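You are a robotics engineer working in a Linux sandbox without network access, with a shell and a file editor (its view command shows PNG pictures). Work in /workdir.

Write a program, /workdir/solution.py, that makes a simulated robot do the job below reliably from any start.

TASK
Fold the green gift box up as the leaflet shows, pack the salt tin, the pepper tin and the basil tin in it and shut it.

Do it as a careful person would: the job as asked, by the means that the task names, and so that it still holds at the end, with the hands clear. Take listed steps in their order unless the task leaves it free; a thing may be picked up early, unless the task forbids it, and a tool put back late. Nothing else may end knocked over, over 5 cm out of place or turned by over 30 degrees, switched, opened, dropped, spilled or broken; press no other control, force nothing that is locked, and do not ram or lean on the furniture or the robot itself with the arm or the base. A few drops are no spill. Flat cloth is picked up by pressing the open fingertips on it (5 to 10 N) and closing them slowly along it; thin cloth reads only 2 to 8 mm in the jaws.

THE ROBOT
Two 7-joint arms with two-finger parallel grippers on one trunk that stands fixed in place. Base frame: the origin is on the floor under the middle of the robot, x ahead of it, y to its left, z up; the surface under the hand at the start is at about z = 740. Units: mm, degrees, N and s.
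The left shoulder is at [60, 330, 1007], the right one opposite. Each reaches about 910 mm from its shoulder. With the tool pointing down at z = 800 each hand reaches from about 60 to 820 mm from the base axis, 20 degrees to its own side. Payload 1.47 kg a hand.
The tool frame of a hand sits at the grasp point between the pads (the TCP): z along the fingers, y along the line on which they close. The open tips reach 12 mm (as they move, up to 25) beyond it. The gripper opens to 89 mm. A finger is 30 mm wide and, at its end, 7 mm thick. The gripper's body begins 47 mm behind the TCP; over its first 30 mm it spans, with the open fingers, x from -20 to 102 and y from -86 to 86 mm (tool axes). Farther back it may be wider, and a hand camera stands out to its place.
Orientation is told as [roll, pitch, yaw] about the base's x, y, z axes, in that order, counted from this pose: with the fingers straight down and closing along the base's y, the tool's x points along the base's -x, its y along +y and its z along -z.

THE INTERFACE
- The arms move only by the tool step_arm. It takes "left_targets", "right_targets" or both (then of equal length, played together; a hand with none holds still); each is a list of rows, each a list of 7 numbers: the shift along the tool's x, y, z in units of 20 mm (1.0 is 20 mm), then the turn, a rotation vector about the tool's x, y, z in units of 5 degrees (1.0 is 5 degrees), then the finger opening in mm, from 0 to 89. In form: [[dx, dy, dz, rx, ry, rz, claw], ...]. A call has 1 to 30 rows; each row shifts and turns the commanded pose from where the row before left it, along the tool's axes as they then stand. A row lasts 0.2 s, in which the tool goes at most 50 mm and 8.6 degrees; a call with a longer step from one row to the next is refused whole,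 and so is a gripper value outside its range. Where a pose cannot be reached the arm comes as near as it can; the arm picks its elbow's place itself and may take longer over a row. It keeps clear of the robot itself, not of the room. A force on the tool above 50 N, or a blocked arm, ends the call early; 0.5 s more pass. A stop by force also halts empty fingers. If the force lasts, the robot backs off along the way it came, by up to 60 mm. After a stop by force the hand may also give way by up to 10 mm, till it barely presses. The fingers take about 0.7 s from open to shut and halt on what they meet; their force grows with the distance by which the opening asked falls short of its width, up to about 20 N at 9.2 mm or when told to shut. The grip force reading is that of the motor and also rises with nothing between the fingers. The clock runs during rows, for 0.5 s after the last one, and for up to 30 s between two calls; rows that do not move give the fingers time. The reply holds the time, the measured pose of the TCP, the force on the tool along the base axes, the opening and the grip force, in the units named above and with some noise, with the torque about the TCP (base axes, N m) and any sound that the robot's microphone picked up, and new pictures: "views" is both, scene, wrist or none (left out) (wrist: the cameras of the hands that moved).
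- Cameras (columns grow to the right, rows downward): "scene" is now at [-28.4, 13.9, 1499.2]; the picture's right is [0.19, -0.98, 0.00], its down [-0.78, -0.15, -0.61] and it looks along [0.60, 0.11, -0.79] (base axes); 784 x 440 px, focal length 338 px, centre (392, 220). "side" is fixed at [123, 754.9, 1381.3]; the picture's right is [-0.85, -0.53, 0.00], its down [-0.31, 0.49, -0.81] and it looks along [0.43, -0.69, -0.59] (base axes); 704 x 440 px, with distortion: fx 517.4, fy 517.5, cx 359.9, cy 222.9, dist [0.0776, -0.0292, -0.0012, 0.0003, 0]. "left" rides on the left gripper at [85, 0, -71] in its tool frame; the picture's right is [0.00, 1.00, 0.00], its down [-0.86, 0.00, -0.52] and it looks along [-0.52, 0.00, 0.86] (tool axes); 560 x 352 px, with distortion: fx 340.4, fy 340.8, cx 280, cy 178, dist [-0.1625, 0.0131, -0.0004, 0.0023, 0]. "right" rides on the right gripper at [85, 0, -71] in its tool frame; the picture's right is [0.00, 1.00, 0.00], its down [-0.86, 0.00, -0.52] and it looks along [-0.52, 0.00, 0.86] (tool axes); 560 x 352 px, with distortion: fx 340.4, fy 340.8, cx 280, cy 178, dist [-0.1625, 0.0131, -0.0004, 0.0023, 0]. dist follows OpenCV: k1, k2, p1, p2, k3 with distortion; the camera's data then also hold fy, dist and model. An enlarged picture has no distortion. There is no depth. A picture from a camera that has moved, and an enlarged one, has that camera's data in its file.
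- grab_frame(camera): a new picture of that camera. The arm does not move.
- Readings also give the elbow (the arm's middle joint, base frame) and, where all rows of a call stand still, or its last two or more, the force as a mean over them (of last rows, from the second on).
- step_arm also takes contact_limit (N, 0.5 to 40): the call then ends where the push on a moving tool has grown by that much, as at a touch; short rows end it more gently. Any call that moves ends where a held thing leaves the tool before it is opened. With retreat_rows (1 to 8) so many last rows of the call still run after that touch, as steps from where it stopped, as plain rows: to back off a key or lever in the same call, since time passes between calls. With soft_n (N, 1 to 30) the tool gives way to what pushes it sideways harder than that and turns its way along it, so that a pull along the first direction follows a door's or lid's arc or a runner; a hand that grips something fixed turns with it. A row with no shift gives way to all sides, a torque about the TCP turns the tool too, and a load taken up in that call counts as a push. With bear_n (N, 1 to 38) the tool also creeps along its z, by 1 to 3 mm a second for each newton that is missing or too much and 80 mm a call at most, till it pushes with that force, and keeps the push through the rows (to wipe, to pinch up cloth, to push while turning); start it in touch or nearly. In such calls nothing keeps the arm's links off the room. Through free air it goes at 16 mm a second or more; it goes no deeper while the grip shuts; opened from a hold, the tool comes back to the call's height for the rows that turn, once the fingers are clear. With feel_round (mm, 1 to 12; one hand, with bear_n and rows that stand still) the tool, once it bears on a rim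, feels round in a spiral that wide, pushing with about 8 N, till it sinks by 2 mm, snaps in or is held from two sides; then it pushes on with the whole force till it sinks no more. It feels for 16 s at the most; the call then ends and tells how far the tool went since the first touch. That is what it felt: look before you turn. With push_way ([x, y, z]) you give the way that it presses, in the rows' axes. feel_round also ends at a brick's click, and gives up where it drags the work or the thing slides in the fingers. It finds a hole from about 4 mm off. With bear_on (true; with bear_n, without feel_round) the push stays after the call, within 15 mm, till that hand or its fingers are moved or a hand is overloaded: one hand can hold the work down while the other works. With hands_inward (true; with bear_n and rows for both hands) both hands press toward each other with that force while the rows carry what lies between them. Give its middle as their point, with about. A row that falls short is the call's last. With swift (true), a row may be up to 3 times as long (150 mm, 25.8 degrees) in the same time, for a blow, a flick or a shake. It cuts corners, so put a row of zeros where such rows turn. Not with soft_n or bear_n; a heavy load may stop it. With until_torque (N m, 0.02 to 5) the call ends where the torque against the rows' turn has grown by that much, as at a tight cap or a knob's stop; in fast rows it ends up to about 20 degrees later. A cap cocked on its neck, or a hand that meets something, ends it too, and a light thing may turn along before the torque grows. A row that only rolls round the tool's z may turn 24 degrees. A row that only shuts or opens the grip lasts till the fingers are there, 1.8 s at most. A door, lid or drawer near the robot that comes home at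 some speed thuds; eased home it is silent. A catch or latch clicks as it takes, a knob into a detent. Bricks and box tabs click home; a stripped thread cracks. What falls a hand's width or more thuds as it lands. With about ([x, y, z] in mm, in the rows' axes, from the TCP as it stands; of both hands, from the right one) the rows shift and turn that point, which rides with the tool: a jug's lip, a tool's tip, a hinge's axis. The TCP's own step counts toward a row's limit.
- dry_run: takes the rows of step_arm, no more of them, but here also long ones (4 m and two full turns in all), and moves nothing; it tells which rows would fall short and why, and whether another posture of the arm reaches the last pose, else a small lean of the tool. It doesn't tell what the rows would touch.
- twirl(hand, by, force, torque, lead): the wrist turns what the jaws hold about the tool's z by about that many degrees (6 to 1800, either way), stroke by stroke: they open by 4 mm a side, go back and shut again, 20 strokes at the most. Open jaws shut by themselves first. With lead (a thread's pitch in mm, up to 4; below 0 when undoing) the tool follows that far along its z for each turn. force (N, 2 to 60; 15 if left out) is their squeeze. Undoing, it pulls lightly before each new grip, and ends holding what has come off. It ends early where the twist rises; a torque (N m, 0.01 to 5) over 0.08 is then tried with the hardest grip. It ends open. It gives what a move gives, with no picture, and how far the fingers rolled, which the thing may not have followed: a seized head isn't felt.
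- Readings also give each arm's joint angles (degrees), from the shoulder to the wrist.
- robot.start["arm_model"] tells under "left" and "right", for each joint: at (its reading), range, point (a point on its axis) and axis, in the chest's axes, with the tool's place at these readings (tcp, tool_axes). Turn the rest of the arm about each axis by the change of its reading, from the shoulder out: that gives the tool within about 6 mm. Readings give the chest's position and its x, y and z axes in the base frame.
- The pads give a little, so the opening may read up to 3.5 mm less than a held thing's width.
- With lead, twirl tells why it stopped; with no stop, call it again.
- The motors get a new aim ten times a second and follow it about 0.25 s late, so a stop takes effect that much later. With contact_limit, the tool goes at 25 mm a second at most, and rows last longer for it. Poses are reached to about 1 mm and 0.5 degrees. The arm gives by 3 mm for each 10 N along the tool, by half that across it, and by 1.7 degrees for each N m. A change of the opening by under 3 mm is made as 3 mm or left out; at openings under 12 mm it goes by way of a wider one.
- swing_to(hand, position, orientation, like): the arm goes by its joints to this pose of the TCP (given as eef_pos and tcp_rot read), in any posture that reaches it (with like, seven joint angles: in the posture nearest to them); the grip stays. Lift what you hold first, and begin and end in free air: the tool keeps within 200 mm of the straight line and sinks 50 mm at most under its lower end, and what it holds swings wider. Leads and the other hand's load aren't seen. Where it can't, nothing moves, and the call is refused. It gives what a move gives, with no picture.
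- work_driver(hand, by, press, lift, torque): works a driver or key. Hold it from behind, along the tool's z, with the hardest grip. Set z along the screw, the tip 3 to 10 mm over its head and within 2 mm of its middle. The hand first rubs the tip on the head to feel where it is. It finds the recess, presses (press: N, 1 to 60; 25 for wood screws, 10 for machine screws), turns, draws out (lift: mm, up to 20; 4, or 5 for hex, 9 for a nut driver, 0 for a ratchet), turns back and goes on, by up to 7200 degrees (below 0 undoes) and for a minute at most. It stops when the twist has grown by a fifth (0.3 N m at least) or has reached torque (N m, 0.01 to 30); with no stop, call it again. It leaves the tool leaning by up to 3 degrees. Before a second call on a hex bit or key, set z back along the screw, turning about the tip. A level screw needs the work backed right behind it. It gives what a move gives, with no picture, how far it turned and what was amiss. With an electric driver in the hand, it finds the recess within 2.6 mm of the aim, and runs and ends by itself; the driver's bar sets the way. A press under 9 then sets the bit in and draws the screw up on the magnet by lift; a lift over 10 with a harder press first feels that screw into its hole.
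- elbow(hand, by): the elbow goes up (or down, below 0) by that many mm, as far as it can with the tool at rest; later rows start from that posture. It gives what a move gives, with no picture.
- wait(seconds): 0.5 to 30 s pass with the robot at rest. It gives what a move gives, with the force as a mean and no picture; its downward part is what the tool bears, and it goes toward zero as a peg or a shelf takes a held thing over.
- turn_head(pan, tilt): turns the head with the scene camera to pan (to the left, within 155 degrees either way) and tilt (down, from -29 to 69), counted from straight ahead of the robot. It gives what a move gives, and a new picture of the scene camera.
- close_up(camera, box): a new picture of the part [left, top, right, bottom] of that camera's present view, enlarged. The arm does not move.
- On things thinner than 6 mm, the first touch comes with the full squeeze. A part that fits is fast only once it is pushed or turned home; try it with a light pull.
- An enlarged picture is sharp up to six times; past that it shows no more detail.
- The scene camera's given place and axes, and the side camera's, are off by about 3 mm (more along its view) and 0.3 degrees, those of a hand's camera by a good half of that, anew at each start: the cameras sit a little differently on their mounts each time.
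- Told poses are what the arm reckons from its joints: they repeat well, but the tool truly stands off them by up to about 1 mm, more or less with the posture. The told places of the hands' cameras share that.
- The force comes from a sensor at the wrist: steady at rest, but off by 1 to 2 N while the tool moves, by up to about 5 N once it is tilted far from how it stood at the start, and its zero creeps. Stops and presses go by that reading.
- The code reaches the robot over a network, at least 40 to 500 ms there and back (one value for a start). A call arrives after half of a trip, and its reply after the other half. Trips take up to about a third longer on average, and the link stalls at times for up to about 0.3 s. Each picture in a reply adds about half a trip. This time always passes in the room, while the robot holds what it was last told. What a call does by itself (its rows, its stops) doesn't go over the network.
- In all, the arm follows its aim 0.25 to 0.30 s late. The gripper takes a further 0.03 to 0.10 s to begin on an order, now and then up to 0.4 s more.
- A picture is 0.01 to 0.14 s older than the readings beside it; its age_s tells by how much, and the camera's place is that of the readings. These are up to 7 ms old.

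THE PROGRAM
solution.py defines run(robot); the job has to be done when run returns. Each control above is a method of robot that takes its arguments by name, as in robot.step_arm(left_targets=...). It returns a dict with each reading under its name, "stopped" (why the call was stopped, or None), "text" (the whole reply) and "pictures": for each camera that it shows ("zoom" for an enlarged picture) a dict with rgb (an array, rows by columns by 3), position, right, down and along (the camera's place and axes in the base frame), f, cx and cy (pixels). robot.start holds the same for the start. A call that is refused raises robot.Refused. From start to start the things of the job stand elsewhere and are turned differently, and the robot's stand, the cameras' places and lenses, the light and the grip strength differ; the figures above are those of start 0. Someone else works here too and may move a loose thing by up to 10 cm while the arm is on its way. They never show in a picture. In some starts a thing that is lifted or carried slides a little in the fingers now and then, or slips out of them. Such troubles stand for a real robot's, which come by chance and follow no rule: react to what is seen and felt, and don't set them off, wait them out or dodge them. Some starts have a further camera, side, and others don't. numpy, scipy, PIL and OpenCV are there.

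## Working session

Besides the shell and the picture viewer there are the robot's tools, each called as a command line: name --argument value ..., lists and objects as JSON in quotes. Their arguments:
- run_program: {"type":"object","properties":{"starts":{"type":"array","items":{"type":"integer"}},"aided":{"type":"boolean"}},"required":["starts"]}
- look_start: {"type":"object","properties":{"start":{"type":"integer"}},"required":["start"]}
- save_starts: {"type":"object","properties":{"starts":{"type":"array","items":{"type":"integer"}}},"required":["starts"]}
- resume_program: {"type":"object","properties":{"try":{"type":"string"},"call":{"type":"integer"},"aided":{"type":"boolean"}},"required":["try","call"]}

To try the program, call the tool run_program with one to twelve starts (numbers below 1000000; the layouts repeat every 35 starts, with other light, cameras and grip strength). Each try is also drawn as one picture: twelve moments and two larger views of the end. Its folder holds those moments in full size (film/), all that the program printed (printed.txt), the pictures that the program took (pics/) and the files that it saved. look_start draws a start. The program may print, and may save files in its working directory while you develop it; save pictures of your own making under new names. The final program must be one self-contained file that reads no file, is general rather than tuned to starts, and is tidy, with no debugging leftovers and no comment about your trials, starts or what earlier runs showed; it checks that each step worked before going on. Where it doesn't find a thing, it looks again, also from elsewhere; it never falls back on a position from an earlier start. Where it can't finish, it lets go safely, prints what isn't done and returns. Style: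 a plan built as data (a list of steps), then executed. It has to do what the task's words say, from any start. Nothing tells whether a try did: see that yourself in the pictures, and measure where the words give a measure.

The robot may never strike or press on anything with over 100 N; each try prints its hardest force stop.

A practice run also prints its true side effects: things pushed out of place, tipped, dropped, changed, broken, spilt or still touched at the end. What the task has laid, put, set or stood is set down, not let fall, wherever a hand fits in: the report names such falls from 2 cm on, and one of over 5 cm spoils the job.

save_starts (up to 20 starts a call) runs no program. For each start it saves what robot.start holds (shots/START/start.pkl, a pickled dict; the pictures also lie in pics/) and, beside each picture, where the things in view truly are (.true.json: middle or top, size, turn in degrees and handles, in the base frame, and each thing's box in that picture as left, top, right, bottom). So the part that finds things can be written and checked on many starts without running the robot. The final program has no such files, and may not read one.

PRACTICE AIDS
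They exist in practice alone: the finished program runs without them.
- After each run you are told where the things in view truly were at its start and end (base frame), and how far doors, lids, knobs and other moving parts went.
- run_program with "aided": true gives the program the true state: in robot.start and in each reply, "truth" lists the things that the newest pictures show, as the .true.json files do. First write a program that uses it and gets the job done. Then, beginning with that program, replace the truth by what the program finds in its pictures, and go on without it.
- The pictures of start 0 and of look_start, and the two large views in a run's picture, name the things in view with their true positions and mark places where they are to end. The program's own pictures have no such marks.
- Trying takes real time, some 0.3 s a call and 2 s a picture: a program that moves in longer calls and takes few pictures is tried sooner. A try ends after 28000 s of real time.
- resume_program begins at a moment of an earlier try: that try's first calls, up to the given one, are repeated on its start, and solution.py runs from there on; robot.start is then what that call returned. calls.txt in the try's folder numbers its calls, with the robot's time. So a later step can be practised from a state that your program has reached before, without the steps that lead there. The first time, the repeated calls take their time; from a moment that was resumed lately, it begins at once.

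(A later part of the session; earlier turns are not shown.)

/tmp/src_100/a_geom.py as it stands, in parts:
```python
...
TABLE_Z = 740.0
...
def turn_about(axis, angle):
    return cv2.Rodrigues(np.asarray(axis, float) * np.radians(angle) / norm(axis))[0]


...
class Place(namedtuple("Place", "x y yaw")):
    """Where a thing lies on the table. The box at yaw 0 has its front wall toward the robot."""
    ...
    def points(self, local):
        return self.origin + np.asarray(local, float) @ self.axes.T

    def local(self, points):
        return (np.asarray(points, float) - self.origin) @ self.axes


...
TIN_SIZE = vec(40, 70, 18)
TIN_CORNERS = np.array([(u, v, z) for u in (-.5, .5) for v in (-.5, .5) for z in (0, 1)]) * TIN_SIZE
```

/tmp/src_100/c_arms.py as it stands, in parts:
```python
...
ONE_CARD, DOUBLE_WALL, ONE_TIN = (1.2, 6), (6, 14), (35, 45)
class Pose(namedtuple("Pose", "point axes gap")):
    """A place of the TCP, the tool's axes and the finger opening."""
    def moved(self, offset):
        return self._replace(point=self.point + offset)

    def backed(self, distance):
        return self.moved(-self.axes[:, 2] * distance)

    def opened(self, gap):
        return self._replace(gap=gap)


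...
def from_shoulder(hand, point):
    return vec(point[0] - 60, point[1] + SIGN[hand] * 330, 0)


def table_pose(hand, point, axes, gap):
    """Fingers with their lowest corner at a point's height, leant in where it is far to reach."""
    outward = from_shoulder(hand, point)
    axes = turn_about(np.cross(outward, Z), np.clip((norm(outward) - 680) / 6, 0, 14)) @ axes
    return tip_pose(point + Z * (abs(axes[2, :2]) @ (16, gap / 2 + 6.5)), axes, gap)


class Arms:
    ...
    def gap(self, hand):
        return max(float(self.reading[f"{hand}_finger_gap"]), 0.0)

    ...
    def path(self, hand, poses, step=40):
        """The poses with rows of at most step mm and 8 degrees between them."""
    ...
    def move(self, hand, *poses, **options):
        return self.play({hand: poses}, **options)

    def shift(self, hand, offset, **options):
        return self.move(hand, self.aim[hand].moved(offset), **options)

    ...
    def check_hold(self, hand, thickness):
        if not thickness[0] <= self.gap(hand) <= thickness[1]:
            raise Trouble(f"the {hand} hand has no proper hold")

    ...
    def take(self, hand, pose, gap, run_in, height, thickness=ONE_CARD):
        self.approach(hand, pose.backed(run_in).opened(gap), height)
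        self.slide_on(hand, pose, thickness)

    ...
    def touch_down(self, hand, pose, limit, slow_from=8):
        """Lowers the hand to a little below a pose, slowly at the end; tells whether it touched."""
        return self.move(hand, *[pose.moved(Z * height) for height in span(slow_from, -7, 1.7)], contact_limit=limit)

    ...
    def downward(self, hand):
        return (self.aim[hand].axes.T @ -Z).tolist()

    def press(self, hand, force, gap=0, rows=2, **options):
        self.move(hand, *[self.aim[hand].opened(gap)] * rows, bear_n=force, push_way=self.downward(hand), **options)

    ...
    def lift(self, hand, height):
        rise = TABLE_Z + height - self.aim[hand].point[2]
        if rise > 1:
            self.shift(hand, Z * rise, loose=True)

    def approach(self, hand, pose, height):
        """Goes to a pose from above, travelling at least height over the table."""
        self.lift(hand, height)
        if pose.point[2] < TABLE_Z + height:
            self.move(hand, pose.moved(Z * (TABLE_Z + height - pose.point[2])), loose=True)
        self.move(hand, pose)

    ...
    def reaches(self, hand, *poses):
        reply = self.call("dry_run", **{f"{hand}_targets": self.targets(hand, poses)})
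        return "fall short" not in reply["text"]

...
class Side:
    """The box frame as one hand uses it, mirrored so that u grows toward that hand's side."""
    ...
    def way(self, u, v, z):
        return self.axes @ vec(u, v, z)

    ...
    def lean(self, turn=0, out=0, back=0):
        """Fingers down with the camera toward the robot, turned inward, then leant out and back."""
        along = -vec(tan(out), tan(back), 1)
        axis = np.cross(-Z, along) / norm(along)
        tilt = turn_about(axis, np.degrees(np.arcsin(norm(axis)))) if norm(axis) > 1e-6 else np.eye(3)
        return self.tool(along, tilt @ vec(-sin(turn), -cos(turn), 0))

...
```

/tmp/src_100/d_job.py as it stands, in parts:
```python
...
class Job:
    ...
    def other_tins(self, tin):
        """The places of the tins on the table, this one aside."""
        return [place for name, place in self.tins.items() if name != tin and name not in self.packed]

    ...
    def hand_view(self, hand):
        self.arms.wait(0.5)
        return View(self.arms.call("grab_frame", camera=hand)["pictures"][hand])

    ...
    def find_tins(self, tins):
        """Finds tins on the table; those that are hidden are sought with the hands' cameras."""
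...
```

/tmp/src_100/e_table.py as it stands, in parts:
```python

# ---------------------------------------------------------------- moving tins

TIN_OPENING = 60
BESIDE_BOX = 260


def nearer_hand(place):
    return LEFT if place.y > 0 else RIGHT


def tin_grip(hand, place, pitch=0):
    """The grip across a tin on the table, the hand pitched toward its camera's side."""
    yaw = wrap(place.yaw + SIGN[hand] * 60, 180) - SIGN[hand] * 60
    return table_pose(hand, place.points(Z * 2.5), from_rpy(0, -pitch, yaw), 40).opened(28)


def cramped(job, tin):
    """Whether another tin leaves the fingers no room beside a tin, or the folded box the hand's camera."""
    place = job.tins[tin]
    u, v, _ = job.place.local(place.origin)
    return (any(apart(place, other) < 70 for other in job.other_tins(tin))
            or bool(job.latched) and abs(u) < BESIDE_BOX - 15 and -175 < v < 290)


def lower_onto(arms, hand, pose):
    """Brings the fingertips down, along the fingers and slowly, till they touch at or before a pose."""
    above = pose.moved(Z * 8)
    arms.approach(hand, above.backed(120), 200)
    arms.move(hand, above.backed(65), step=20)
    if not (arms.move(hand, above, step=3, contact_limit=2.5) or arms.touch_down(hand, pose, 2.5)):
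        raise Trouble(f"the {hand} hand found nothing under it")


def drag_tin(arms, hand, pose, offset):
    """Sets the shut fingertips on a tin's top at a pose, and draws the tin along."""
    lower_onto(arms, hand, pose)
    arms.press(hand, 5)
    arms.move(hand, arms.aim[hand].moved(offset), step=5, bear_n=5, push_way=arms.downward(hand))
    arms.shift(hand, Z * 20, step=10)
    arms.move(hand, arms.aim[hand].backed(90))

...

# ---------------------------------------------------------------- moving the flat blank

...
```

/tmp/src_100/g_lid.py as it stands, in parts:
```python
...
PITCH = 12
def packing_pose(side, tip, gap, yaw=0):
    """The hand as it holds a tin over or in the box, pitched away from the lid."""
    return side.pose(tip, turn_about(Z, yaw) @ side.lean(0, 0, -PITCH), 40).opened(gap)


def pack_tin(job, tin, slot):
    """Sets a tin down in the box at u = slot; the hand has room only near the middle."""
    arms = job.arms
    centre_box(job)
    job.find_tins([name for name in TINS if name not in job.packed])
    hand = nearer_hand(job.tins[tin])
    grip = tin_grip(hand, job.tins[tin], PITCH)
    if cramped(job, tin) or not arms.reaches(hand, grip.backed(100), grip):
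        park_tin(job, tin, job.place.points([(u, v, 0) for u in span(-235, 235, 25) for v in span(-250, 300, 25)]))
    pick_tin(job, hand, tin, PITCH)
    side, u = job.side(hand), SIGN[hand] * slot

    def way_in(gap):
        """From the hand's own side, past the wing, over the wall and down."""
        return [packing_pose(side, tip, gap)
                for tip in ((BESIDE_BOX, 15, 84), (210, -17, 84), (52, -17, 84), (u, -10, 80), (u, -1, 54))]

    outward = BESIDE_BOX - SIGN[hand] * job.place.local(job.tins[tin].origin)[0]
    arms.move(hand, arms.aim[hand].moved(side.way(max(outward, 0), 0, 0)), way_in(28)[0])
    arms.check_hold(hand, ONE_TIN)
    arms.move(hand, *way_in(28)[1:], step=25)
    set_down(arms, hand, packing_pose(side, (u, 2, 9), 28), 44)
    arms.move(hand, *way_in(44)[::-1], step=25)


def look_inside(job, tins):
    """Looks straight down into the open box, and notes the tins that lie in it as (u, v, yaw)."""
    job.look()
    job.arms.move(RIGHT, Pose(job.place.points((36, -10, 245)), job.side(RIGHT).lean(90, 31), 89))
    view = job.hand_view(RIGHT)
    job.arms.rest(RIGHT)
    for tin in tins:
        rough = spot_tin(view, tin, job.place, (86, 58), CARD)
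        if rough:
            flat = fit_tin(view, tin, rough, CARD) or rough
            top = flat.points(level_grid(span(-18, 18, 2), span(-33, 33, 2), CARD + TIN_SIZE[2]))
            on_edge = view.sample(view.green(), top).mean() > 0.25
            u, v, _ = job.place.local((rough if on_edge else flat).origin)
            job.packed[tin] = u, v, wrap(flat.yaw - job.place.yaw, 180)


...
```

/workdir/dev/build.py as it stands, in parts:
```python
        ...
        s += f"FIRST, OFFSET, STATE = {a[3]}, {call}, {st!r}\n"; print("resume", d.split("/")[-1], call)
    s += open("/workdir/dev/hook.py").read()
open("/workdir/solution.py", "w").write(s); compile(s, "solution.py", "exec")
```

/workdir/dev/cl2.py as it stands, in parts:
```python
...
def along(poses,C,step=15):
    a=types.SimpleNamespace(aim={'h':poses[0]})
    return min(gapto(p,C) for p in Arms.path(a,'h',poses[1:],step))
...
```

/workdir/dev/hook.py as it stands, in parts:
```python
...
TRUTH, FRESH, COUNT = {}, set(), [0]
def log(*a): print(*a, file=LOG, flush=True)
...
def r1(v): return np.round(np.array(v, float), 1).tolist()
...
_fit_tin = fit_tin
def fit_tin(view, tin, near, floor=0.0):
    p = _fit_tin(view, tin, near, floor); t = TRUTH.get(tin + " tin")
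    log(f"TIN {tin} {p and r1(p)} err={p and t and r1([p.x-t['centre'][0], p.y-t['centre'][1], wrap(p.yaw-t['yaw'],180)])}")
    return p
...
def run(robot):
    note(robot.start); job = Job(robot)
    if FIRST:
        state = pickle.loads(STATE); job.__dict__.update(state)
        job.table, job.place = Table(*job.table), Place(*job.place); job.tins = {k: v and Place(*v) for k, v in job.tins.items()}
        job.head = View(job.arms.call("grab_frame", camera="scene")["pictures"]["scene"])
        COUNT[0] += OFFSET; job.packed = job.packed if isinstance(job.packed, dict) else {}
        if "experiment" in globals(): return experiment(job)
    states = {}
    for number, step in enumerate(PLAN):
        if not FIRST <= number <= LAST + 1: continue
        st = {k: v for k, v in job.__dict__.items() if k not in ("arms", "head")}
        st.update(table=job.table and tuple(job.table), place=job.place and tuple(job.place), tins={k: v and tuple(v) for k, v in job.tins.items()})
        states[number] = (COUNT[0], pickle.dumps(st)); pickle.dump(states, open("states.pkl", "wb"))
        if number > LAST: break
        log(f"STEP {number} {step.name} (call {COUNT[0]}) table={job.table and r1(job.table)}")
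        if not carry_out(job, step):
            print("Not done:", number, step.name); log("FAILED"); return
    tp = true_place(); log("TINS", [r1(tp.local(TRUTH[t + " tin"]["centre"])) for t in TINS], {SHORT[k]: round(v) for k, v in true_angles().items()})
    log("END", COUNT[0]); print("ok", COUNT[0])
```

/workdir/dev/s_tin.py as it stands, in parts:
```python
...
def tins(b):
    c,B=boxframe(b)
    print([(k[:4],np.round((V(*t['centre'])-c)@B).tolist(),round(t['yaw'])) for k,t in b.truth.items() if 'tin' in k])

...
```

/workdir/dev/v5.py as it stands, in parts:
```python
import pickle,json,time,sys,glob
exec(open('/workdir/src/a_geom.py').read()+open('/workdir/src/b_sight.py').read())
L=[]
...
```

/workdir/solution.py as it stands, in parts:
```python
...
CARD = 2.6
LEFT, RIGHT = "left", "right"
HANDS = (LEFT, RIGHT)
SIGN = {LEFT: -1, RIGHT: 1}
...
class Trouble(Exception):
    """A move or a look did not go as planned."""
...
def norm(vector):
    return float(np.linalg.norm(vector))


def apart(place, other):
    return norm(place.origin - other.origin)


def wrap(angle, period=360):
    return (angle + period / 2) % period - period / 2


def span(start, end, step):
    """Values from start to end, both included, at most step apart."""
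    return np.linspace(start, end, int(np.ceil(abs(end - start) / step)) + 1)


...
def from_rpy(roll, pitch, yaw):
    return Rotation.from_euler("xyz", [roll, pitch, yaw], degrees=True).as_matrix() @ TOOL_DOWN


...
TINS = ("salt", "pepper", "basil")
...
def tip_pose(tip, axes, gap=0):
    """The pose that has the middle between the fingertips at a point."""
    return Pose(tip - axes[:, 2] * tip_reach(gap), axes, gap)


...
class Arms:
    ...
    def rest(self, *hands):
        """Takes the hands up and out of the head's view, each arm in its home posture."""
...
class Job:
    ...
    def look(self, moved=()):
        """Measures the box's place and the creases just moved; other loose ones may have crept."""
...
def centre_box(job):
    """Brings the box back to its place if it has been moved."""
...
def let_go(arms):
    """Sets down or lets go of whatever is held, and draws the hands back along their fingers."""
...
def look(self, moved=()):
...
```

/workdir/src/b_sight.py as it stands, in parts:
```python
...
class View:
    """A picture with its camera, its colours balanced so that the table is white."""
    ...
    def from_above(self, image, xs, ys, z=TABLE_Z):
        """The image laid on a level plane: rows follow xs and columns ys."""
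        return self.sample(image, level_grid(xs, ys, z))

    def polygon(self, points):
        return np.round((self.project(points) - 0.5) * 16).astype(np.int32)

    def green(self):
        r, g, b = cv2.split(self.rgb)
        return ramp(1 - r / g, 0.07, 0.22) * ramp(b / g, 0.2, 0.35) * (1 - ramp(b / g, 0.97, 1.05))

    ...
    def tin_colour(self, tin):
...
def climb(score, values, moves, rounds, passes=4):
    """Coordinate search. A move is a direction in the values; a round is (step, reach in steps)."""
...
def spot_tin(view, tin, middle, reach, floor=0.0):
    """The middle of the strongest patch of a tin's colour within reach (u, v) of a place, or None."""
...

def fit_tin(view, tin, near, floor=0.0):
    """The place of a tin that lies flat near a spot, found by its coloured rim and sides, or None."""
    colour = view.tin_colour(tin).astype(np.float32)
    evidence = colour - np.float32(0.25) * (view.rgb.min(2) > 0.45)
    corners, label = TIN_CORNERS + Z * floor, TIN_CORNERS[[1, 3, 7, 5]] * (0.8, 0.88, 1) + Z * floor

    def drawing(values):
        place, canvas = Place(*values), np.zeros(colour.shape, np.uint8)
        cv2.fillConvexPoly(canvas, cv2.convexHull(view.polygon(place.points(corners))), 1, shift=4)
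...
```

View /tmp/m.png

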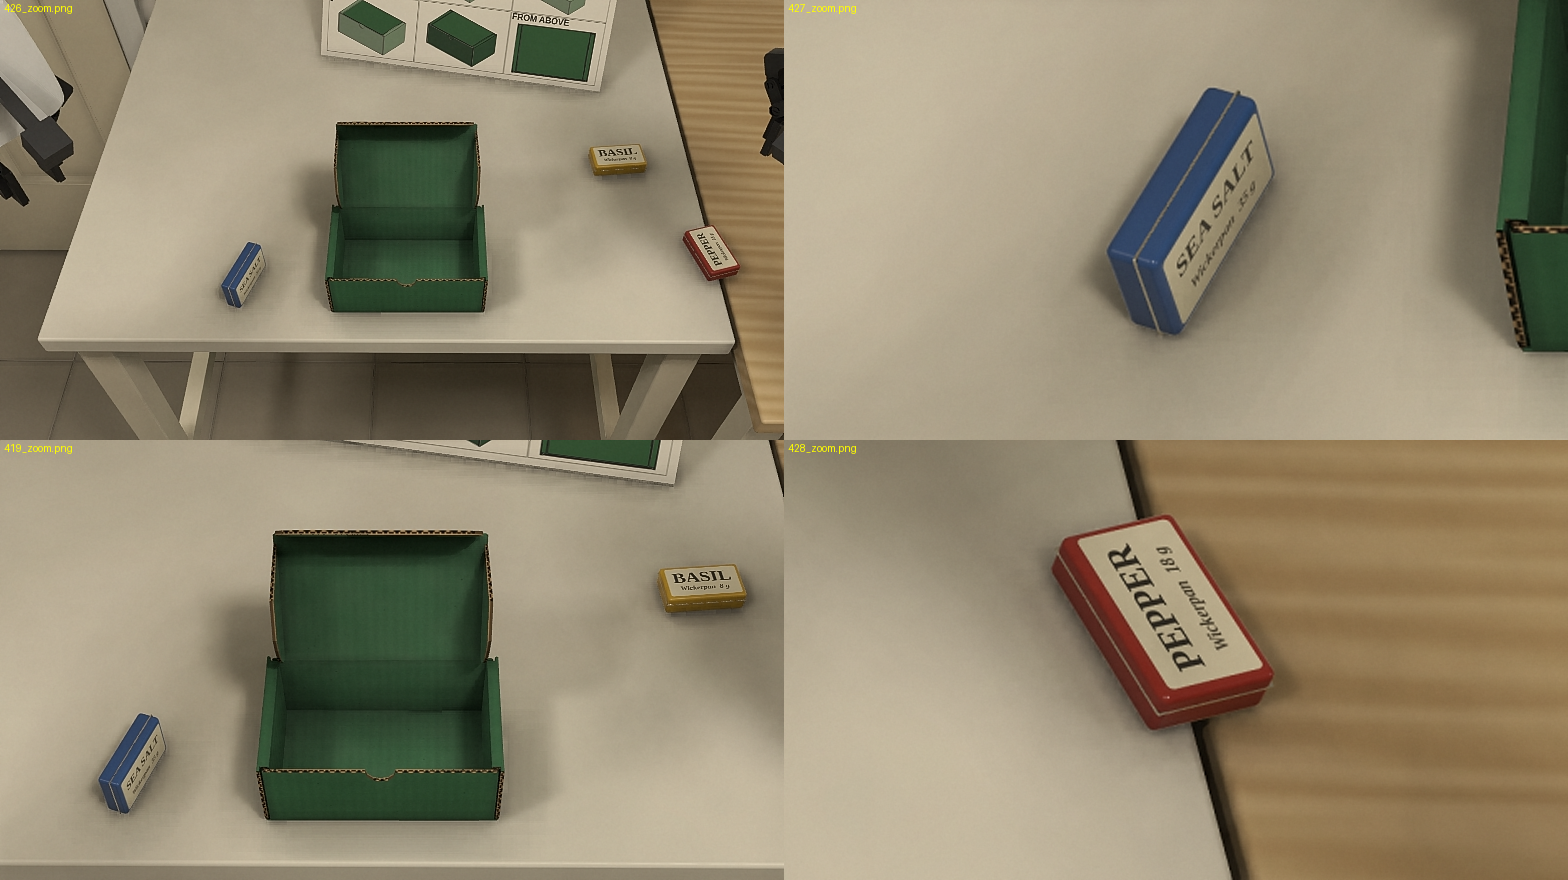

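```bash
cd /workdir; cp -r src /tmp/src_101; python3 - <<'EOF'
def sub(p, a, b):
    s=open(p).read(); assert s.count(a)==1, (p, a, s.count(a)); open(p,'w').write(s.replace(a,b))
sub('src/a_geom.py', '''TIN_CORNERS = np.array([(u, v, z) for u in (-.5, .5) for v in (-.5, .5) for z in (0, 1)]) * TIN_SIZE
''', '''TIN_CORNERS = np.array(list(itertools.product((-0.5, 0.5), repeat=3))) * TIN_SIZE
TIN_LABEL = TIN_CORNERS[[1, 3, 7, 5]] * (0.8, 0.88, 1)


class FlatTin(Place):
    """A tin that lies on its base or on its label."""
    width, height = TIN_SIZE[[0, 2]]


class StandingTin(Place):
    """A tin that has come to stand on its long edge, its label toward +u."""
    width, height = TIN_SIZE[[2, 0]]
''')
s=open('src/b_sight.py').read()
i=s.index('def fit_tin(')
s=s[:i]+'''def match_tin(view, colour, near, floor, roll):
    """The score, place and drawing that best fit a tin rolled by an angle about its long axis."""
    kind, turn = StandingTin if roll == 90 else FlatTin, turn_about(Y, roll)
    corners, label = (points @ turn.T + Z * (floor + kind.height / 2) for points in (TIN_CORNERS, TIN_LABEL))
    evidence = colour - np.float32(0.25) * (view.rgb.min(2) > 0.45)

    def drawing(values):
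        place, canvas = Place(*values), np.zeros(colour.shape, np.uint8)
        cv2.fillConvexPoly(canvas, cv2.convexHull(view.polygon(place.points(corners))), 1, shift=4)
        if (place.local(view.position) - label[0]) @ turn @ Z > 0:
            cv2.fillConvexPoly(canvas, view.polygon(place.points(label)), 2, shift=4)
        return canvas

    def score(values):
        canvas = drawing(values)
        return float(np.vdot(evidence, canvas == 1) + 0.3 * np.vdot(colour, canvas == 2))

    def on_top(image, reach):
        offsets = np.arange(-reach, reach + 1.0)
        return view.from_above(image, near.x + offsets, near.y + offsets, TABLE_Z + floor + TIN_SIZE[2])

    def slid(yaw):
        pattern = on_top(np.float32(drawing((near.x, near.y, yaw)) == 1), 65)
        _, best, _, (column, row) = cv2.minMaxLoc(cv2.matchTemplate(on_top(evidence, 100), pattern, cv2.TM_CCORR))
        return best, (near.x + row - 35, near.y + column - 35, yaw)

    _, rough = max(map(slid, range(0, 360 if roll == 90 else 180, 5)))
    values, best = climb(score, rough, np.diag([1, 1, 2.0]), ((1.5, 2), (0.5, 2)))
    return best, kind(*values), drawing(values)


def fit_tin(view, tin, near, floor=0.0, rolls=(0, 90, 180)):
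    """The place of a tin near a spot, found by its coloured rim and sides, or None."""
    colour = view.tin_colour(tin).astype(np.float32)
    _, place, whole = max((match_tin(view, colour, near, floor, roll) for roll in rolls), key=lambda fit: fit[0])
    shown = whole * (view.green() < 0.5)
    if (shown > 0).sum() > 0.4 * (whole > 0).sum() and colour[shown == 1].mean() > 0.3:
        return place
    return None
'''
open('src/b_sight.py','w').write(s)
EOF
grep -n "TIN_CORNERS\|TIN_SIZE\|ONE_TIN\|TIN_OPENING" src/*.py
cat > dev/tinreg.py <<'EOF'
"""refit every TIN line of aided runs with all postures; prints score ratios"""
import sys, json, glob, re, numpy as np, time
sys.path.insert(0,'/workdir')
from PIL import Image
from multiprocessing import Pool
src="".join(open(f).read() for f in sorted(glob.glob("/workdir/src/[ab]_*.py")))
S=type(sys)('S'); sys.modules['S']=S; exec(src,S.__dict__)
def load(p):
    j=json.load(open(p[:-4]+'.json')); j['rgb']=np.array(Image.open(p).convert('RGB')); return j
def items(r):
    pics=[p for p in sorted(glob.glob(r+'/pics/*.png')) if not p.split('/')[-1].startswith('000')]
    k=-1; inside=False; out=[]
    L=open(r+'/trace.txt').read().split('\n')
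    for n,l in enumerate(L):
        if re.match(r'\s+\[\d+\] (close_up|grab_frame|turn_head)',l): k+=1; at=n
        m=re.match(r'TIN (\w+) \[(.*?)\] err=\[(.*?)\]',l)
        if m and at==n-1 and k<len(pics):
            p=np.array(eval(m[2])); e=np.array(eval(m[3])); out.append((pics[k],m[1],p,p-e))
    return out if k+1==len(pics) else []
def one(it):
    pic,tin,p,true=it; v=S.View(load(pic)); t0=time.process_time()
    near=S.spot_tin(v,tin,S.Place(*p),(100,100))
    if not near: return pic,tin,None
    c=v.tin_colour(tin).astype(np.float32)
    f=[S.match_tin(v,c,near,0,roll) for roll in (0,90,180)]
    return pic,tin,[x[0]/f[0][0] for x in f],[np.round(np.array(x[1])-true,1).tolist() for x in f],time.process_time()-t0
if __name__=='__main__':
    its=[i for a in sys.argv[1:] for r in sorted(glob.glob(f'/workdir/runs/{a}*')) if glob.glob(r+'/trace.txt') for i in items(r)]
    print(len(its))
    res=[r for r in Pool(8).map(one,its) if r[2]]
    res.sort(key=lambda r:-max(r[2][1:]))
    for r in res[:25]: print(r[0][14:],r[1],np.round(r[2],2),r[3][int(np.argmax(r[2]))],round(r[4],1))
    print(np.percentile([max(r[2][1:]) for r in res],(5,50,90,97)))
EOF
nproc; time OMP_NUM_THREADS=1 python3 dev/tinreg.py 101 093
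```

```text
src/a_geom.py:174:TIN_SIZE = vec(40, 70, 18)
src/a_geom.py:175:TIN_CORNERS = np.array(list(itertools.product((-0.5, 0.5), repeat=3))) * TIN_SIZE
src/a_geom.py:176:TIN_LABEL = TIN_CORNERS[[1, 3, 7, 5]] * (0.8, 0.88, 1)
src/a_geom.py:181:    width, height = TIN_SIZE[[0, 2]]
src/a_geom.py:186:    width, height = TIN_SIZE[[2, 0]]
src/b_sight.py:221:    grid = level_grid(*[np.arange(-half - 50, half + 50, 2.0) for half in reach], floor + TIN_SIZE[2] / 2)
src/b_sight.py:232:    corners, label = (points @ turn.T + Z * (floor + kind.height / 2) for points in (TIN_CORNERS, TIN_LABEL))
src/b_sight.py:248:        return view.from_above(image, near.x + offsets, near.y + offsets, TABLE_Z + floor + TIN_SIZE[2])
src/c_arms.py:5:ONE_CARD, DOUBLE_WALL, ONE_TIN = (1.2, 6), (6, 14), (35, 45)
src/d_job.py:90:                around = place.points(TIN_CORNERS * (4, 2.3, 1))
src/e_table.py:5:TIN_OPENING = 60
src/e_table.py:50:        arms.approach(hand, tin_grip(hand, expected, pitch).backed(100).opened(TIN_OPENING), 200)
src/e_table.py:59:    arms.take(hand, tin_grip(hand, place, pitch), TIN_OPENING, 30, 0, ONE_TIN)
src/e_table.py:61:    arms.check_hold(hand, ONE_TIN)
src/e_table.py:66:    arms.check_hold(hand, ONE_TIN)
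src/e_table.py:68:    arms.check_hold(hand, ONE_TIN)
src/e_table.py:75:    outside = np.maximum(abs(tin.local(points)[:, :2]) - TIN_SIZE[:2] / 2, 0)
src/e_table.py:99:        top = table_pose(hand, place.points(Z * TIN_SIZE[2]), side.lean(0, 22), 0)
src/e_table.py:105:        set_down(arms, hand, tin_grip(hand, goal), TIN_OPENING)
src/g_lid.py:86:    arms.check_hold(hand, ONE_TIN)
src/g_lid.py:102:            top = flat.points(level_grid(span(-18, 18, 2), span(-33, 33, 2), CARD + TIN_SIZE[2]))
src/g_lid.py:139:        top = (u - np.clip(u / 5, 0, 10), np.clip(-16, v - 24, v), CARD + TIN_SIZE[2])
src/h_plan.py:76:        if holding and arms.gap(hand) > ONE_TIN[0]:
2
313
101_start22/pics/469_zoom.png salt [1.   1.74 1.11] [7.8, 7.0, 179.0] 1.0
101_start22/pics/448_zoom.png salt [1.   1.73 1.11] [5.8, 7.4, 179.0] 1.1
101_start22/pics/427_zoom.png salt [1.   1.73 1.11] [7.0, 7.6, 179.0] 1.1
101_start22/pics/489_zoom.png salt [1.   1.72 1.11] [7.0, 7.1, 179.0] 1.1
093_start154/pics/044_zoom.png basil [1.   0.79 0.68] [2.2, -7.1, 0.0] 1.1
093_start154/pics/016_zoom.png basil [1.   0.79 0.68] [2.0, -6.8, 0.0] 1.2
093_start154/pics/498_zoom.png basil [1.   0.78 0.68] [2.5, -7.1, 0.0] 1.1
093_start154/pics/557_zoom.png basil [1.   0.78 0.68] [2.4, -7.1, 0.0] 1.1
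093_start154/pics/474_zoom.png basil [1.   0.78 0.68] [2.4, -7.0, 0.0] 1.1
093_start154/pics/423_zoom.png basil [1.   0.78 0.68] [2.0, -7.0, 0.0] 1.1
093_start147/pics/015_zoom.png basil [1.   0.75 0.68] [1.8, 1.6, -1.0] 1.2
093_start147/pics/452_zoom.png basil [1.   0.75 0.68] [1.7, 1.4, 0.0] 1.1
093_start147/pics/501_zoom.png basil [1.   0.75 0.69] [2.0, 1.4, 0.0] 1.0
093_start147/pics/401_zoom.png basil [1.   0.75 0.69] [2.0, 1.1, -1.0] 1.1
093_start147/pics/021_zoom.png basil [1.   0.74 0.68] [1.9, 1.2, 0.0] 1.1
101_start22/pics/429_zoom.png basil [1.   0.7  0.68] [5.0, 6.4, -1.0] 1.2
101_start22/pics/491_zoom.png basil [1.   0.7  0.68] [5.0, 6.4, -1.0] 1.1
101_start22/pics/400_zoom.png basil [1.   0.7  0.68] [5.1, 6.8, -1.0] 1.1
101_start22/pics/450_zoom.png basil [1.   0.7  0.68] [4.7, 6.6, -1.0] 1.0
101_start22/pics/471_zoom.png basil [1.   0.7  0.68] [4.8, 6.7, -1.0] 1.1
101_start22/pics/015_zoom.png basil [1.   0.7  0.69] [5.1, 6.5, -1.0] 1.2
101_start22/pics/021_zoom.png basil [1.   0.7  0.69] [4.7, 7.0, -1.0] 1.0
101_start31/pics/471_zoom.png pepper [1.   0.61 0.69] [11.9, 2.5, 1.0] 1.1
101_start31/pics/015_zoom.png pepper [1.   0.61 0.69] [12.1, 2.4, 0.0] 1.2
101_start31/pics/038_zoom.png pepper [1.   0.61 0.69] [11.7, 2.6, 1.0] 1.0
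[0.17939447 0.57015725 0.68978341 0.76983298]
real	2m59.287s
user	5m47.500s
sys	0m1.404s
```

```bash
cd /workdir; python3 - <<'EOF'
def sub(p, a, b):
    s=open(p).read(); assert s.count(a)==1, (p, a, s.count(a)); open(p,'w').write(s.replace(a,b))
sub('src/c_arms.py','ONE_CARD, DOUBLE_WALL, ONE_TIN = (1.2, 6), (6, 14), (35, 45)','ONE_CARD, DOUBLE_WALL = (1.2, 6), (6, 14)')
sub('src/d_job.py','around = place.points(TIN_CORNERS * (4, 2.3, 1))','around = place.points(TIN_CORNERS * (4, 2.3, 1) + Z * 15)')
sub('src/h_plan.py','arms.gap(hand) > ONE_TIN[0]','arms.gap(hand) > DOUBLE_WALL[1]')
s=open('src/e_table.py').read()
i=s.index('# ---------------------------------------------------------------- moving the flat blank')
head='''

# ---------------------------------------------------------------- moving tins

BESIDE_BOX = 260
SQUEEZE = 12


def nearer_hand(place):
    return LEFT if place.y > 0 else RIGHT


def grip_yaw(hand, place):
    return wrap(place.yaw + SIGN[hand] * 60, 180) - SIGN[hand] * 60


def tin_grip(hand, place, pitch=0):
    """The grip across a tin on the table, the hand pitched toward its camera's side."""
    tip, axes = place.points(Z * (place.height - 15.5)), from_rpy(0, -pitch, grip_yaw(hand, place))
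    return table_pose(hand, tip, axes, place.width).opened(place.width - SQUEEZE)


def tipped_grip(hand, place, goal):
    """Leans a standing tin so far that, let go, it comes to lie at a goal with its label up."""
    goal = place._replace(x=goal.x, y=goal.y, yaw=place.yaw - grip_yaw(hand, place))
    grip, turn = tin_grip(hand, goal), turn_about(goal.axes @ Y, -40)
    point = goal.points(X * goal.height / 2) + turn @ (grip.point - goal.points(-X * goal.width / 2))
    return Pose(point, turn @ grip.axes, grip.gap)


def cramped(job, tin):
    """Whether another tin leaves the fingers no room beside a tin, or the folded box the hand."""
    place = job.tins[tin]
    u, v, _ = job.place.local(place.origin)
    room = 140 if isinstance(place, StandingTin) else BESIDE_BOX - 15
    return (any(apart(place, other) < 70 for other in job.other_tins(tin))
            or bool(job.latched) and abs(u) < room and -175 < v < 290)


def lower_onto(arms, hand, pose):
    """Brings the fingertips down, along the fingers and slowly, till they touch at or before a pose."""
    above = pose.moved(Z * 8)
    arms.approach(hand, above.backed(120), 200)
    arms.move(hand, above.backed(65), step=20)
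    if not (arms.move(hand, above, step=3, contact_limit=2.5) or arms.touch_down(hand, pose, 2.5)):
        raise Trouble(f"the {hand} hand found nothing under it")


def drag_tin(arms, hand, pose, offset):
    """Sets the shut fingertips on a tin's top at a pose, and draws the tin along."""
    lower_onto(arms, hand, pose)
    arms.press(hand, 5)
    arms.move(hand, arms.aim[hand].moved(offset), step=5, bear_n=5, push_way=arms.downward(hand))
    arms.shift(hand, Z * 20, step=10)
    arms.move(hand, arms.aim[hand].backed(90))


def sight_tin(job, hand, tin, pitch=0):
    """Finds a tin anew with the hand's camera, from close above it."""
    for _ in range(3):
        expected = job.tins[tin]
        job.arms.approach(hand, tin_grip(hand, expected, pitch).backed(100).opened(60), 200)
        view = job.hand_view(hand)
        place = spot_tin(view, tin, expected, (130, 130))
        place = place and fit_tin(view, tin, place)
        if not place:
            raise Trouble(f"the {tin} tin is not where it was")
        job.tins[tin] = place
        if apart(place, expected) < 20 or cramped(job, tin):
            return


def held_width(grip):
    return grip.gap + SQUEEZE - 5, grip.gap + SQUEEZE + 5


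def check_tin_held(arms, hand):
    arms.check_hold(hand, held_width(arms.aim[hand]))


def lift_tin(arms, hand, place, pitch=0):
    grip = tin_grip(hand, place, pitch)
    arms.take(hand, grip, place.width + 20, 30, 0, held_width(grip))
    arms.shift(hand, Z * 35, step=15)
    check_tin_held(arms, hand)


def set_down(arms, hand, pose, gap):
    """Lowers a held tin till it touches, and lets go of it."""
    check_tin_held(arms, hand)
    arms.move(hand, pose.moved(Z * 20), step=20)
    check_tin_held(arms, hand)
    arms.touch_down(hand, pose, 3.5)
    arms.grip(hand, gap)
    arms.move(hand, arms.aim[hand].backed(25), step=12)


def clearance(tin, points):
    outside = np.maximum(abs(tin.local(points)[:, :2]) - TIN_SIZE[:2] / 2, 0)
    return np.linalg.norm(outside, axis=1).min()


def free_spot(job, hand, tin, busy):
    """The nearest spot in easy reach that is clear of the busy points and of the other tins."""
    front, left, right = job.table
    others = job.other_tins(tin)
    spots = [FlatTin(x, y, 0) for x in span(front + 55, front + 410, 15) for y in span(right + 40, left - 40, 10)]
    for margin in (28, 14):
        for spot in sorted(spots, key=lambda spot: apart(spot, job.tins[tin])):
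            if (nearer_hand(spot) == hand and 305 < norm(from_shoulder(hand, spot)) < 690
                    and all(apart(spot, other) > 95 for other in others) and clearance(spot, busy) > margin):
                return spot
    raise Trouble(f"there is no room for the {tin} tin")


def park_tin(job, tin, busy):
    """Lays a tin on a free spot; one that cannot be gripped where it is gets dragged there."""
    arms, hand = job.arms, nearer_hand(job.tins[tin])
    if not cramped(job, tin):
        sight_tin(job, hand, tin)
    place, goal = job.tins[tin], free_spot(job, hand, tin, busy)
    if cramped(job, tin):
        side = Side(hand, place._replace(yaw=0))
        top = table_pose(hand, place.points(Z * place.height), side.lean(0, 22), 0)
        drag_tin(arms, hand, top, goal.origin - place.origin)
        goal = goal._replace(yaw=place.yaw)
    else:
        pose = tipped_grip(hand, place, goal) if isinstance(place, StandingTin) else tin_grip(hand, goal)
        lift_tin(arms, hand, place)
        arms.move(hand, pose.moved(Z * 35), step=25)
        set_down(arms, hand, pose, place.width + 20)
    job.tins[tin] = goal
    arms.lift(hand, 120)


'''
open('src/e_table.py','w').write(head+s[i:])
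s=open('src/g_lid.py').read()
i=s.index('def pack_tin('); j=s.index('def look_inside(')
s=s[:i]+'''def handy(job, hand, tin):
    """Whether a tin can be gripped where it is so that it hangs level over the box."""
    place = job.tins[tin]
    grip = tin_grip(hand, place, PITCH)
    return (isinstance(place, FlatTin) and not cramped(job, tin) and norm(from_shoulder(hand, place)) < 710
            and job.arms.reaches(hand, grip.backed(100), grip))


def fetch_tin(job, hand, tin):
    """Lifts a tin for packing; one that is not handy is first laid on a free spot."""
    busy = job.place.points([(u, v, 0) for u in span(-235, 235, 25) for v in span(-250, 300, 25)])
    for _ in range(3):
        if handy(job, hand, tin):
            sight_tin(job, hand, tin, PITCH)
            if handy(job, hand, tin):
                lift_tin(job.arms, hand, job.tins[tin], PITCH)
                return
        park_tin(job, tin, busy)
    raise Trouble(f"the {tin} tin cannot be gripped")


def pack_tin(job, tin, slot):
    """Sets a tin down in the box at u = slot; the hand has room only near the middle."""
    arms = job.arms
    centre_box(job)
    job.find_tins([name for name in TINS if name not in job.packed])
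    hand = nearer_hand(job.tins[tin])
    fetch_tin(job, hand, tin)
    side, u = job.side(hand), SIGN[hand] * slot
    over_wall = [packing_pose(side, tip, 28)
                 for tip in ((BESIDE_BOX, 15, 84), (210, -17, 84), (52, -17, 84), (u, -10, 80))]
    down = [packing_pose(side, tip, 28) for tip in ((u, -1, 54), (u, 2, 29))]
    outward = BESIDE_BOX - SIGN[hand] * job.place.local(job.tins[tin].origin)[0]
    arms.move(hand, arms.aim[hand].moved(side.way(max(outward, 0), 0, 0)), over_wall[0])
    check_tin_held(arms, hand)
    arms.move(hand, *over_wall[1:], step=25)
    if arms.move(hand, *down, step=5, contact_limit=6):
        home = tin_grip(hand, job.tins[tin], PITCH)
        arms.move(hand, *over_wall[::-1], home.moved(Z * 50), step=25)
        set_down(arms, hand, home, 60)
        raise Trouble(f"the {tin} tin met something on its way in")
    set_down(arms, hand, packing_pose(side, (u, 2, 9), 28), 44)
    arms.move(hand, *[pose.opened(44) for pose in (down[0], *over_wall[::-1])], step=25)


'''+s[j:]
s=s.replace("flat = fit_tin(view, tin, rough, CARD) or rough","flat = fit_tin(view, tin, rough, CARD, rolls=[0]) or rough")
open('src/g_lid.py','w').write(s)
sub('dev/hook.py','''def fit_tin(view, tin, near, floor=0.0):
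    p = _fit_tin(view, tin, near, floor); t = TRUTH.get(tin + " tin")
    log(f"TIN {tin} {p and r1(p)} err={p and t and r1([p.x-t['centre'][0], p.y-t['centre'][1], wrap(p.yaw-t['yaw'],180)])}")''',
'''def fit_tin(view, tin, near, *a, **k):
    p = _fit_tin(view, tin, near, *a, **k); t = TRUTH.get(tin + " tin")
    log(f"TIN {tin} {p and r1(p)} err={p and t and r1([p.x-t['centre'][0], p.y-t['centre'][1], wrap(p.yaw-t['yaw'],180)])}", type(p).__name__[0], t and t["tilt"])''')
sub('dev/hook.py','job.tins = {k: v and Place(*v) for k, v in job.tins.items()}','job.tins = {k: v and FlatTin(*v) for k, v in job.tins.items()}')
EOF
python3 dev/build.py; python3 -m pyflakes solution.py; python3 dev/build.py dev 17 101_start22 16
```

```text
resume 101_start22 347
python3.13: No module named pyflakes
```

```bash
cd /workdir; python3 - <<'EOF'
def sub(p, a, b):
    s=open(p).read(); assert s.count(a)==1, (p, a, s.count(a)); open(p,'w').write(s.replace(a,b))
sub('src/g_lid.py','''    arms.move(hand, *over_wall[1:], step=25)
''','''    arms.move(hand, *over_wall[1:], step=25)
    check_tin_held(arms, hand)
''')
EOF
cat > dev/e30.py <<'EOF'

def stand_up(job, hand, tin):
    arms = job.arms
    sight_tin(job, hand, tin); p = job.tins[tin]
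    yaw = grip_yaw(hand, p) - SIGN[hand] * 90
    arms.take(hand, table_pose(hand, p.points(Z * 2.5), from_rpy(0, -10, yaw), 70).opened(58), 89, 40, 120, (60, 76))
    arms.shift(hand, Z * 50)
    goal = tip_pose(job.place.points((SIGN[hand] * 270, 0, 22)), from_rpy(0, 74, -SIGN[hand] * 90), 70).opened(58)
    arms.move(hand, goal.moved(Z * 30)); arms.touch_down(hand, goal, 3, 14); arms.grip(hand, 89)
    arms.move(hand, arms.aim[hand].backed(50)); arms.rest(hand)
def put_standing(job, hand, tin, u, v, yaw):
    arms = job.arms
    job.find_tins([tin]); sight_tin(job, hand, tin); p = job.tins[tin]
    assert isinstance(p, StandingTin)
    goal = StandingTin(*job.place.points((SIGN[hand] * u, v, 0))[:2], yaw)
    lift_tin(arms, hand, p); arms.move(hand, tin_grip(hand, goal).moved(Z * 35), step=25)
    set_down(arms, hand, tin_grip(hand, goal), 30); arms.rest(hand)
def trial(job, hand, tin, u, v, yaw):
    arms = job.arms
    log("TRIAL", tin, u, v, yaw)
    home = tin_grip(hand, FlatTin(*job.place.points((SIGN[hand] * 285, 0, 0))[:2], 0), PITCH)
    arms.move(hand, home.moved(Z * 40)); set_down(arms, hand, home, 60); job.tins[tin] = FlatTin(*job.place.points((SIGN[hand] * 285, 0, 0))[:2], 0)
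    stand_up(job, hand, tin); put_standing(job, hand, tin, u, v, yaw)
    log("RECOVER")
    for _ in range(3):
        try:
            job.look(); job.find_tins([tin]); fetch_tin(job, hand, tin); log("GOT"); return
        except Trouble as t:
            log("TROUBLE", t); let_go(arms); arms.rest(*HANDS)
def experiment(job):
    arms = job.arms
    log("GAP", arms.gap(LEFT))
    if arms.gap(LEFT) < 35:
        arms.rest(*HANDS); job.look(); job.find_tins(TINS); fetch_tin(job, LEFT, "salt"); log("GOT")
    else: arms.aim[LEFT] = arms.aim[LEFT].opened(28)
    for a in TRIALS: trial(job, LEFT, "salt", *a)
TRIALS = [(193, -15, 0), (145, 20, 20), (190, 20, 85), (120, 0, 0)]
EOF
python3 dev/build.py dev 17 101_start22 16; cat dev/e30.py >> solution.py
```

```text
resume 101_start22 347
```

resume_program --try "101_start22" --call 368 --aided true

```text
start 22: the program ran to its end; ended at 1333 s after 338 calls; force stops 0; side effects: gb salt is still touched; picture: runs/102_start22/film.png
truly, at the start (base frame, mm): green gift box middle [534.0, 22.0, 741.0], turned -95.0 degrees; salt tin middle [755.0, 361.0, 749.0], turned 77.0 degrees; green gift box inside top [538.0, 21.0, 743.0], turned -95.0 degrees; pepper tin middle [564.0, -348.0, 749.0], turned 16.0 degrees; basil tin middle [723.0, -255.0, 749.0], turned -84.0 degrees; green gift box left front ear middle [460.0, 137.0, 741.0], turned to -0.0 degrees (shut 90.0, open 0.0); green gift box left outer wall middle [545.0, 141.0, 741.0], turned to -0.0 degrees (shut 90.0, open 0.0); green gift box front wall middle [449.0, 29.0, 741.0], turned to -0.0 degrees (shut 90.0, open 0.0); green gift box left wall top middle [548.0, 176.0, 741.0], turned to 0.0 degrees (shut 90.0, open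 0.0); green gift box left inner wall middle [551.0, 210.0, 741.0], turned to 0.0 degrees (shut 90.0, open 0.0); green gift box right inner wall middle [517.0, -167.0, 741.0], turned to 0.0 degrees (shut 90.0, open 0.0); green gift box right front ear middle [441.0, -79.0, 741.0], turned to -0.0 degrees (shut 90.0, open 0.0); green gift box right wall top middle [520.0, -133.0, 741.0], turned to 0.0 degrees (shut 90.0, open 0.0); green gift box right outer wall middle [524.0, -98.0, 741.0], turned to -0.0 degrees (shut 90.0, open 0.0); green gift box left back ear middle [627.0, 123.0, 741.0], turned to 0.0 degrees (shut 90.0, open 0.0); green gift box right back ear middle [608.0, -94.0, 741.0], turned to 0.0 degrees (shut 90.0, open 0.0)
truly, at the end (base frame, mm): green gift box middle [527.0, -65.0, 741.0], turned -76.0 degrees; salt tin middle [491.0, 231.0, 784.0], turned 0.0 degrees; green gift box inside top [531.0, -64.0, 743.0], turned -76.0 degrees; pepper tin middle [564.0, -348.0, 749.0], turned 16.0 degrees; basil tin middle [723.0, -255.0, 749.0], turned -84.0 degrees; green gift box left outer wall middle [505.0, 21.0, 773.0], turned to 89.6 degrees (shut 90.0, open 0.0); green gift box left back ear middle [535.0, 25.0, 771.0], turned to 89.5 degrees (shut 90.0, open 0.0); green gift box left wall top middle [506.0, 17.0, 804.0], turned to 91.8 degrees (shut 90.0, open 0.0); green gift box left inner wall middle [507.0, 14.0, 773.0], turned to 87.5 degrees (shut 90.0, open 0.0); green gift box left front ear middle [477.0, 10.0, 772.0], turned to 89.5 degrees (shut 90.0, open 0.0); green gift box left lid wing middle [552.0, 20.0, 861.0], turned to 90.4 degrees (shut 90.0, open 0.0); green gift box back wall middle [579.0, -52.0, 773.0], turned to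 90.5 degrees (shut 90.0, open 0.0); green gift box right lid wing middle [590.0, -130.0, 861.0], turned to 88.0 degrees (shut 90.0, open 0.0); green gift box lid middle [592.0, -49.0, 855.0], turned to -15.7 degrees (shut 90.0, open 0.0); green gift box right wall top middle [548.0, -148.0, 804.0], turned to 93.0 degrees (shut 90.0, open 0.0); green gift box front wall middle [475.0, -79.0, 773.0], turned to 89.5 degrees (shut 90.0, open 0.0)
truly, parts that move: green gift box left front ear turns from 90 (shut) to 0 (open) degrees: -0 at the start, -27.9 to 145.2 on the way, 89.5 at the end; green gift box left outer wall turns from 90 (shut) to 0 (open) degrees: -0 at the start, -0 to 90.4 on the way, 89.6 at the end; green gift box front wall turns from 90 (shut) to 0 (open) degrees: -0 at the start, -0 to 147 on the way, 89.5 at the end; green gift box left wall top turns from 90 (shut) to 0 (open) degrees: 0 at the start, 0 to 93.4 on the way, 91.8 at the end; green gift box left inner wall turns from 90 (shut) to 0 (open) degrees: 0 at the start, 0 to 110.6 on the way, 87.5 at the end; green gift box right inner wall turns from 90 (shut) to 0 (open) degrees: 0 at the start, 0 to 117.3 on the way, 86.4 at the end; green gift box right front ear turns from 90 (shut) to 0 (open) degrees: -0 at the start, -27.9 to 147.2 on the way, 89.5 at the end; green gift box right wall top turns from 90 (shut) to 0 (open) degrees: 0 at the start, 0 to 94.1 on the way, 93 at the end
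```

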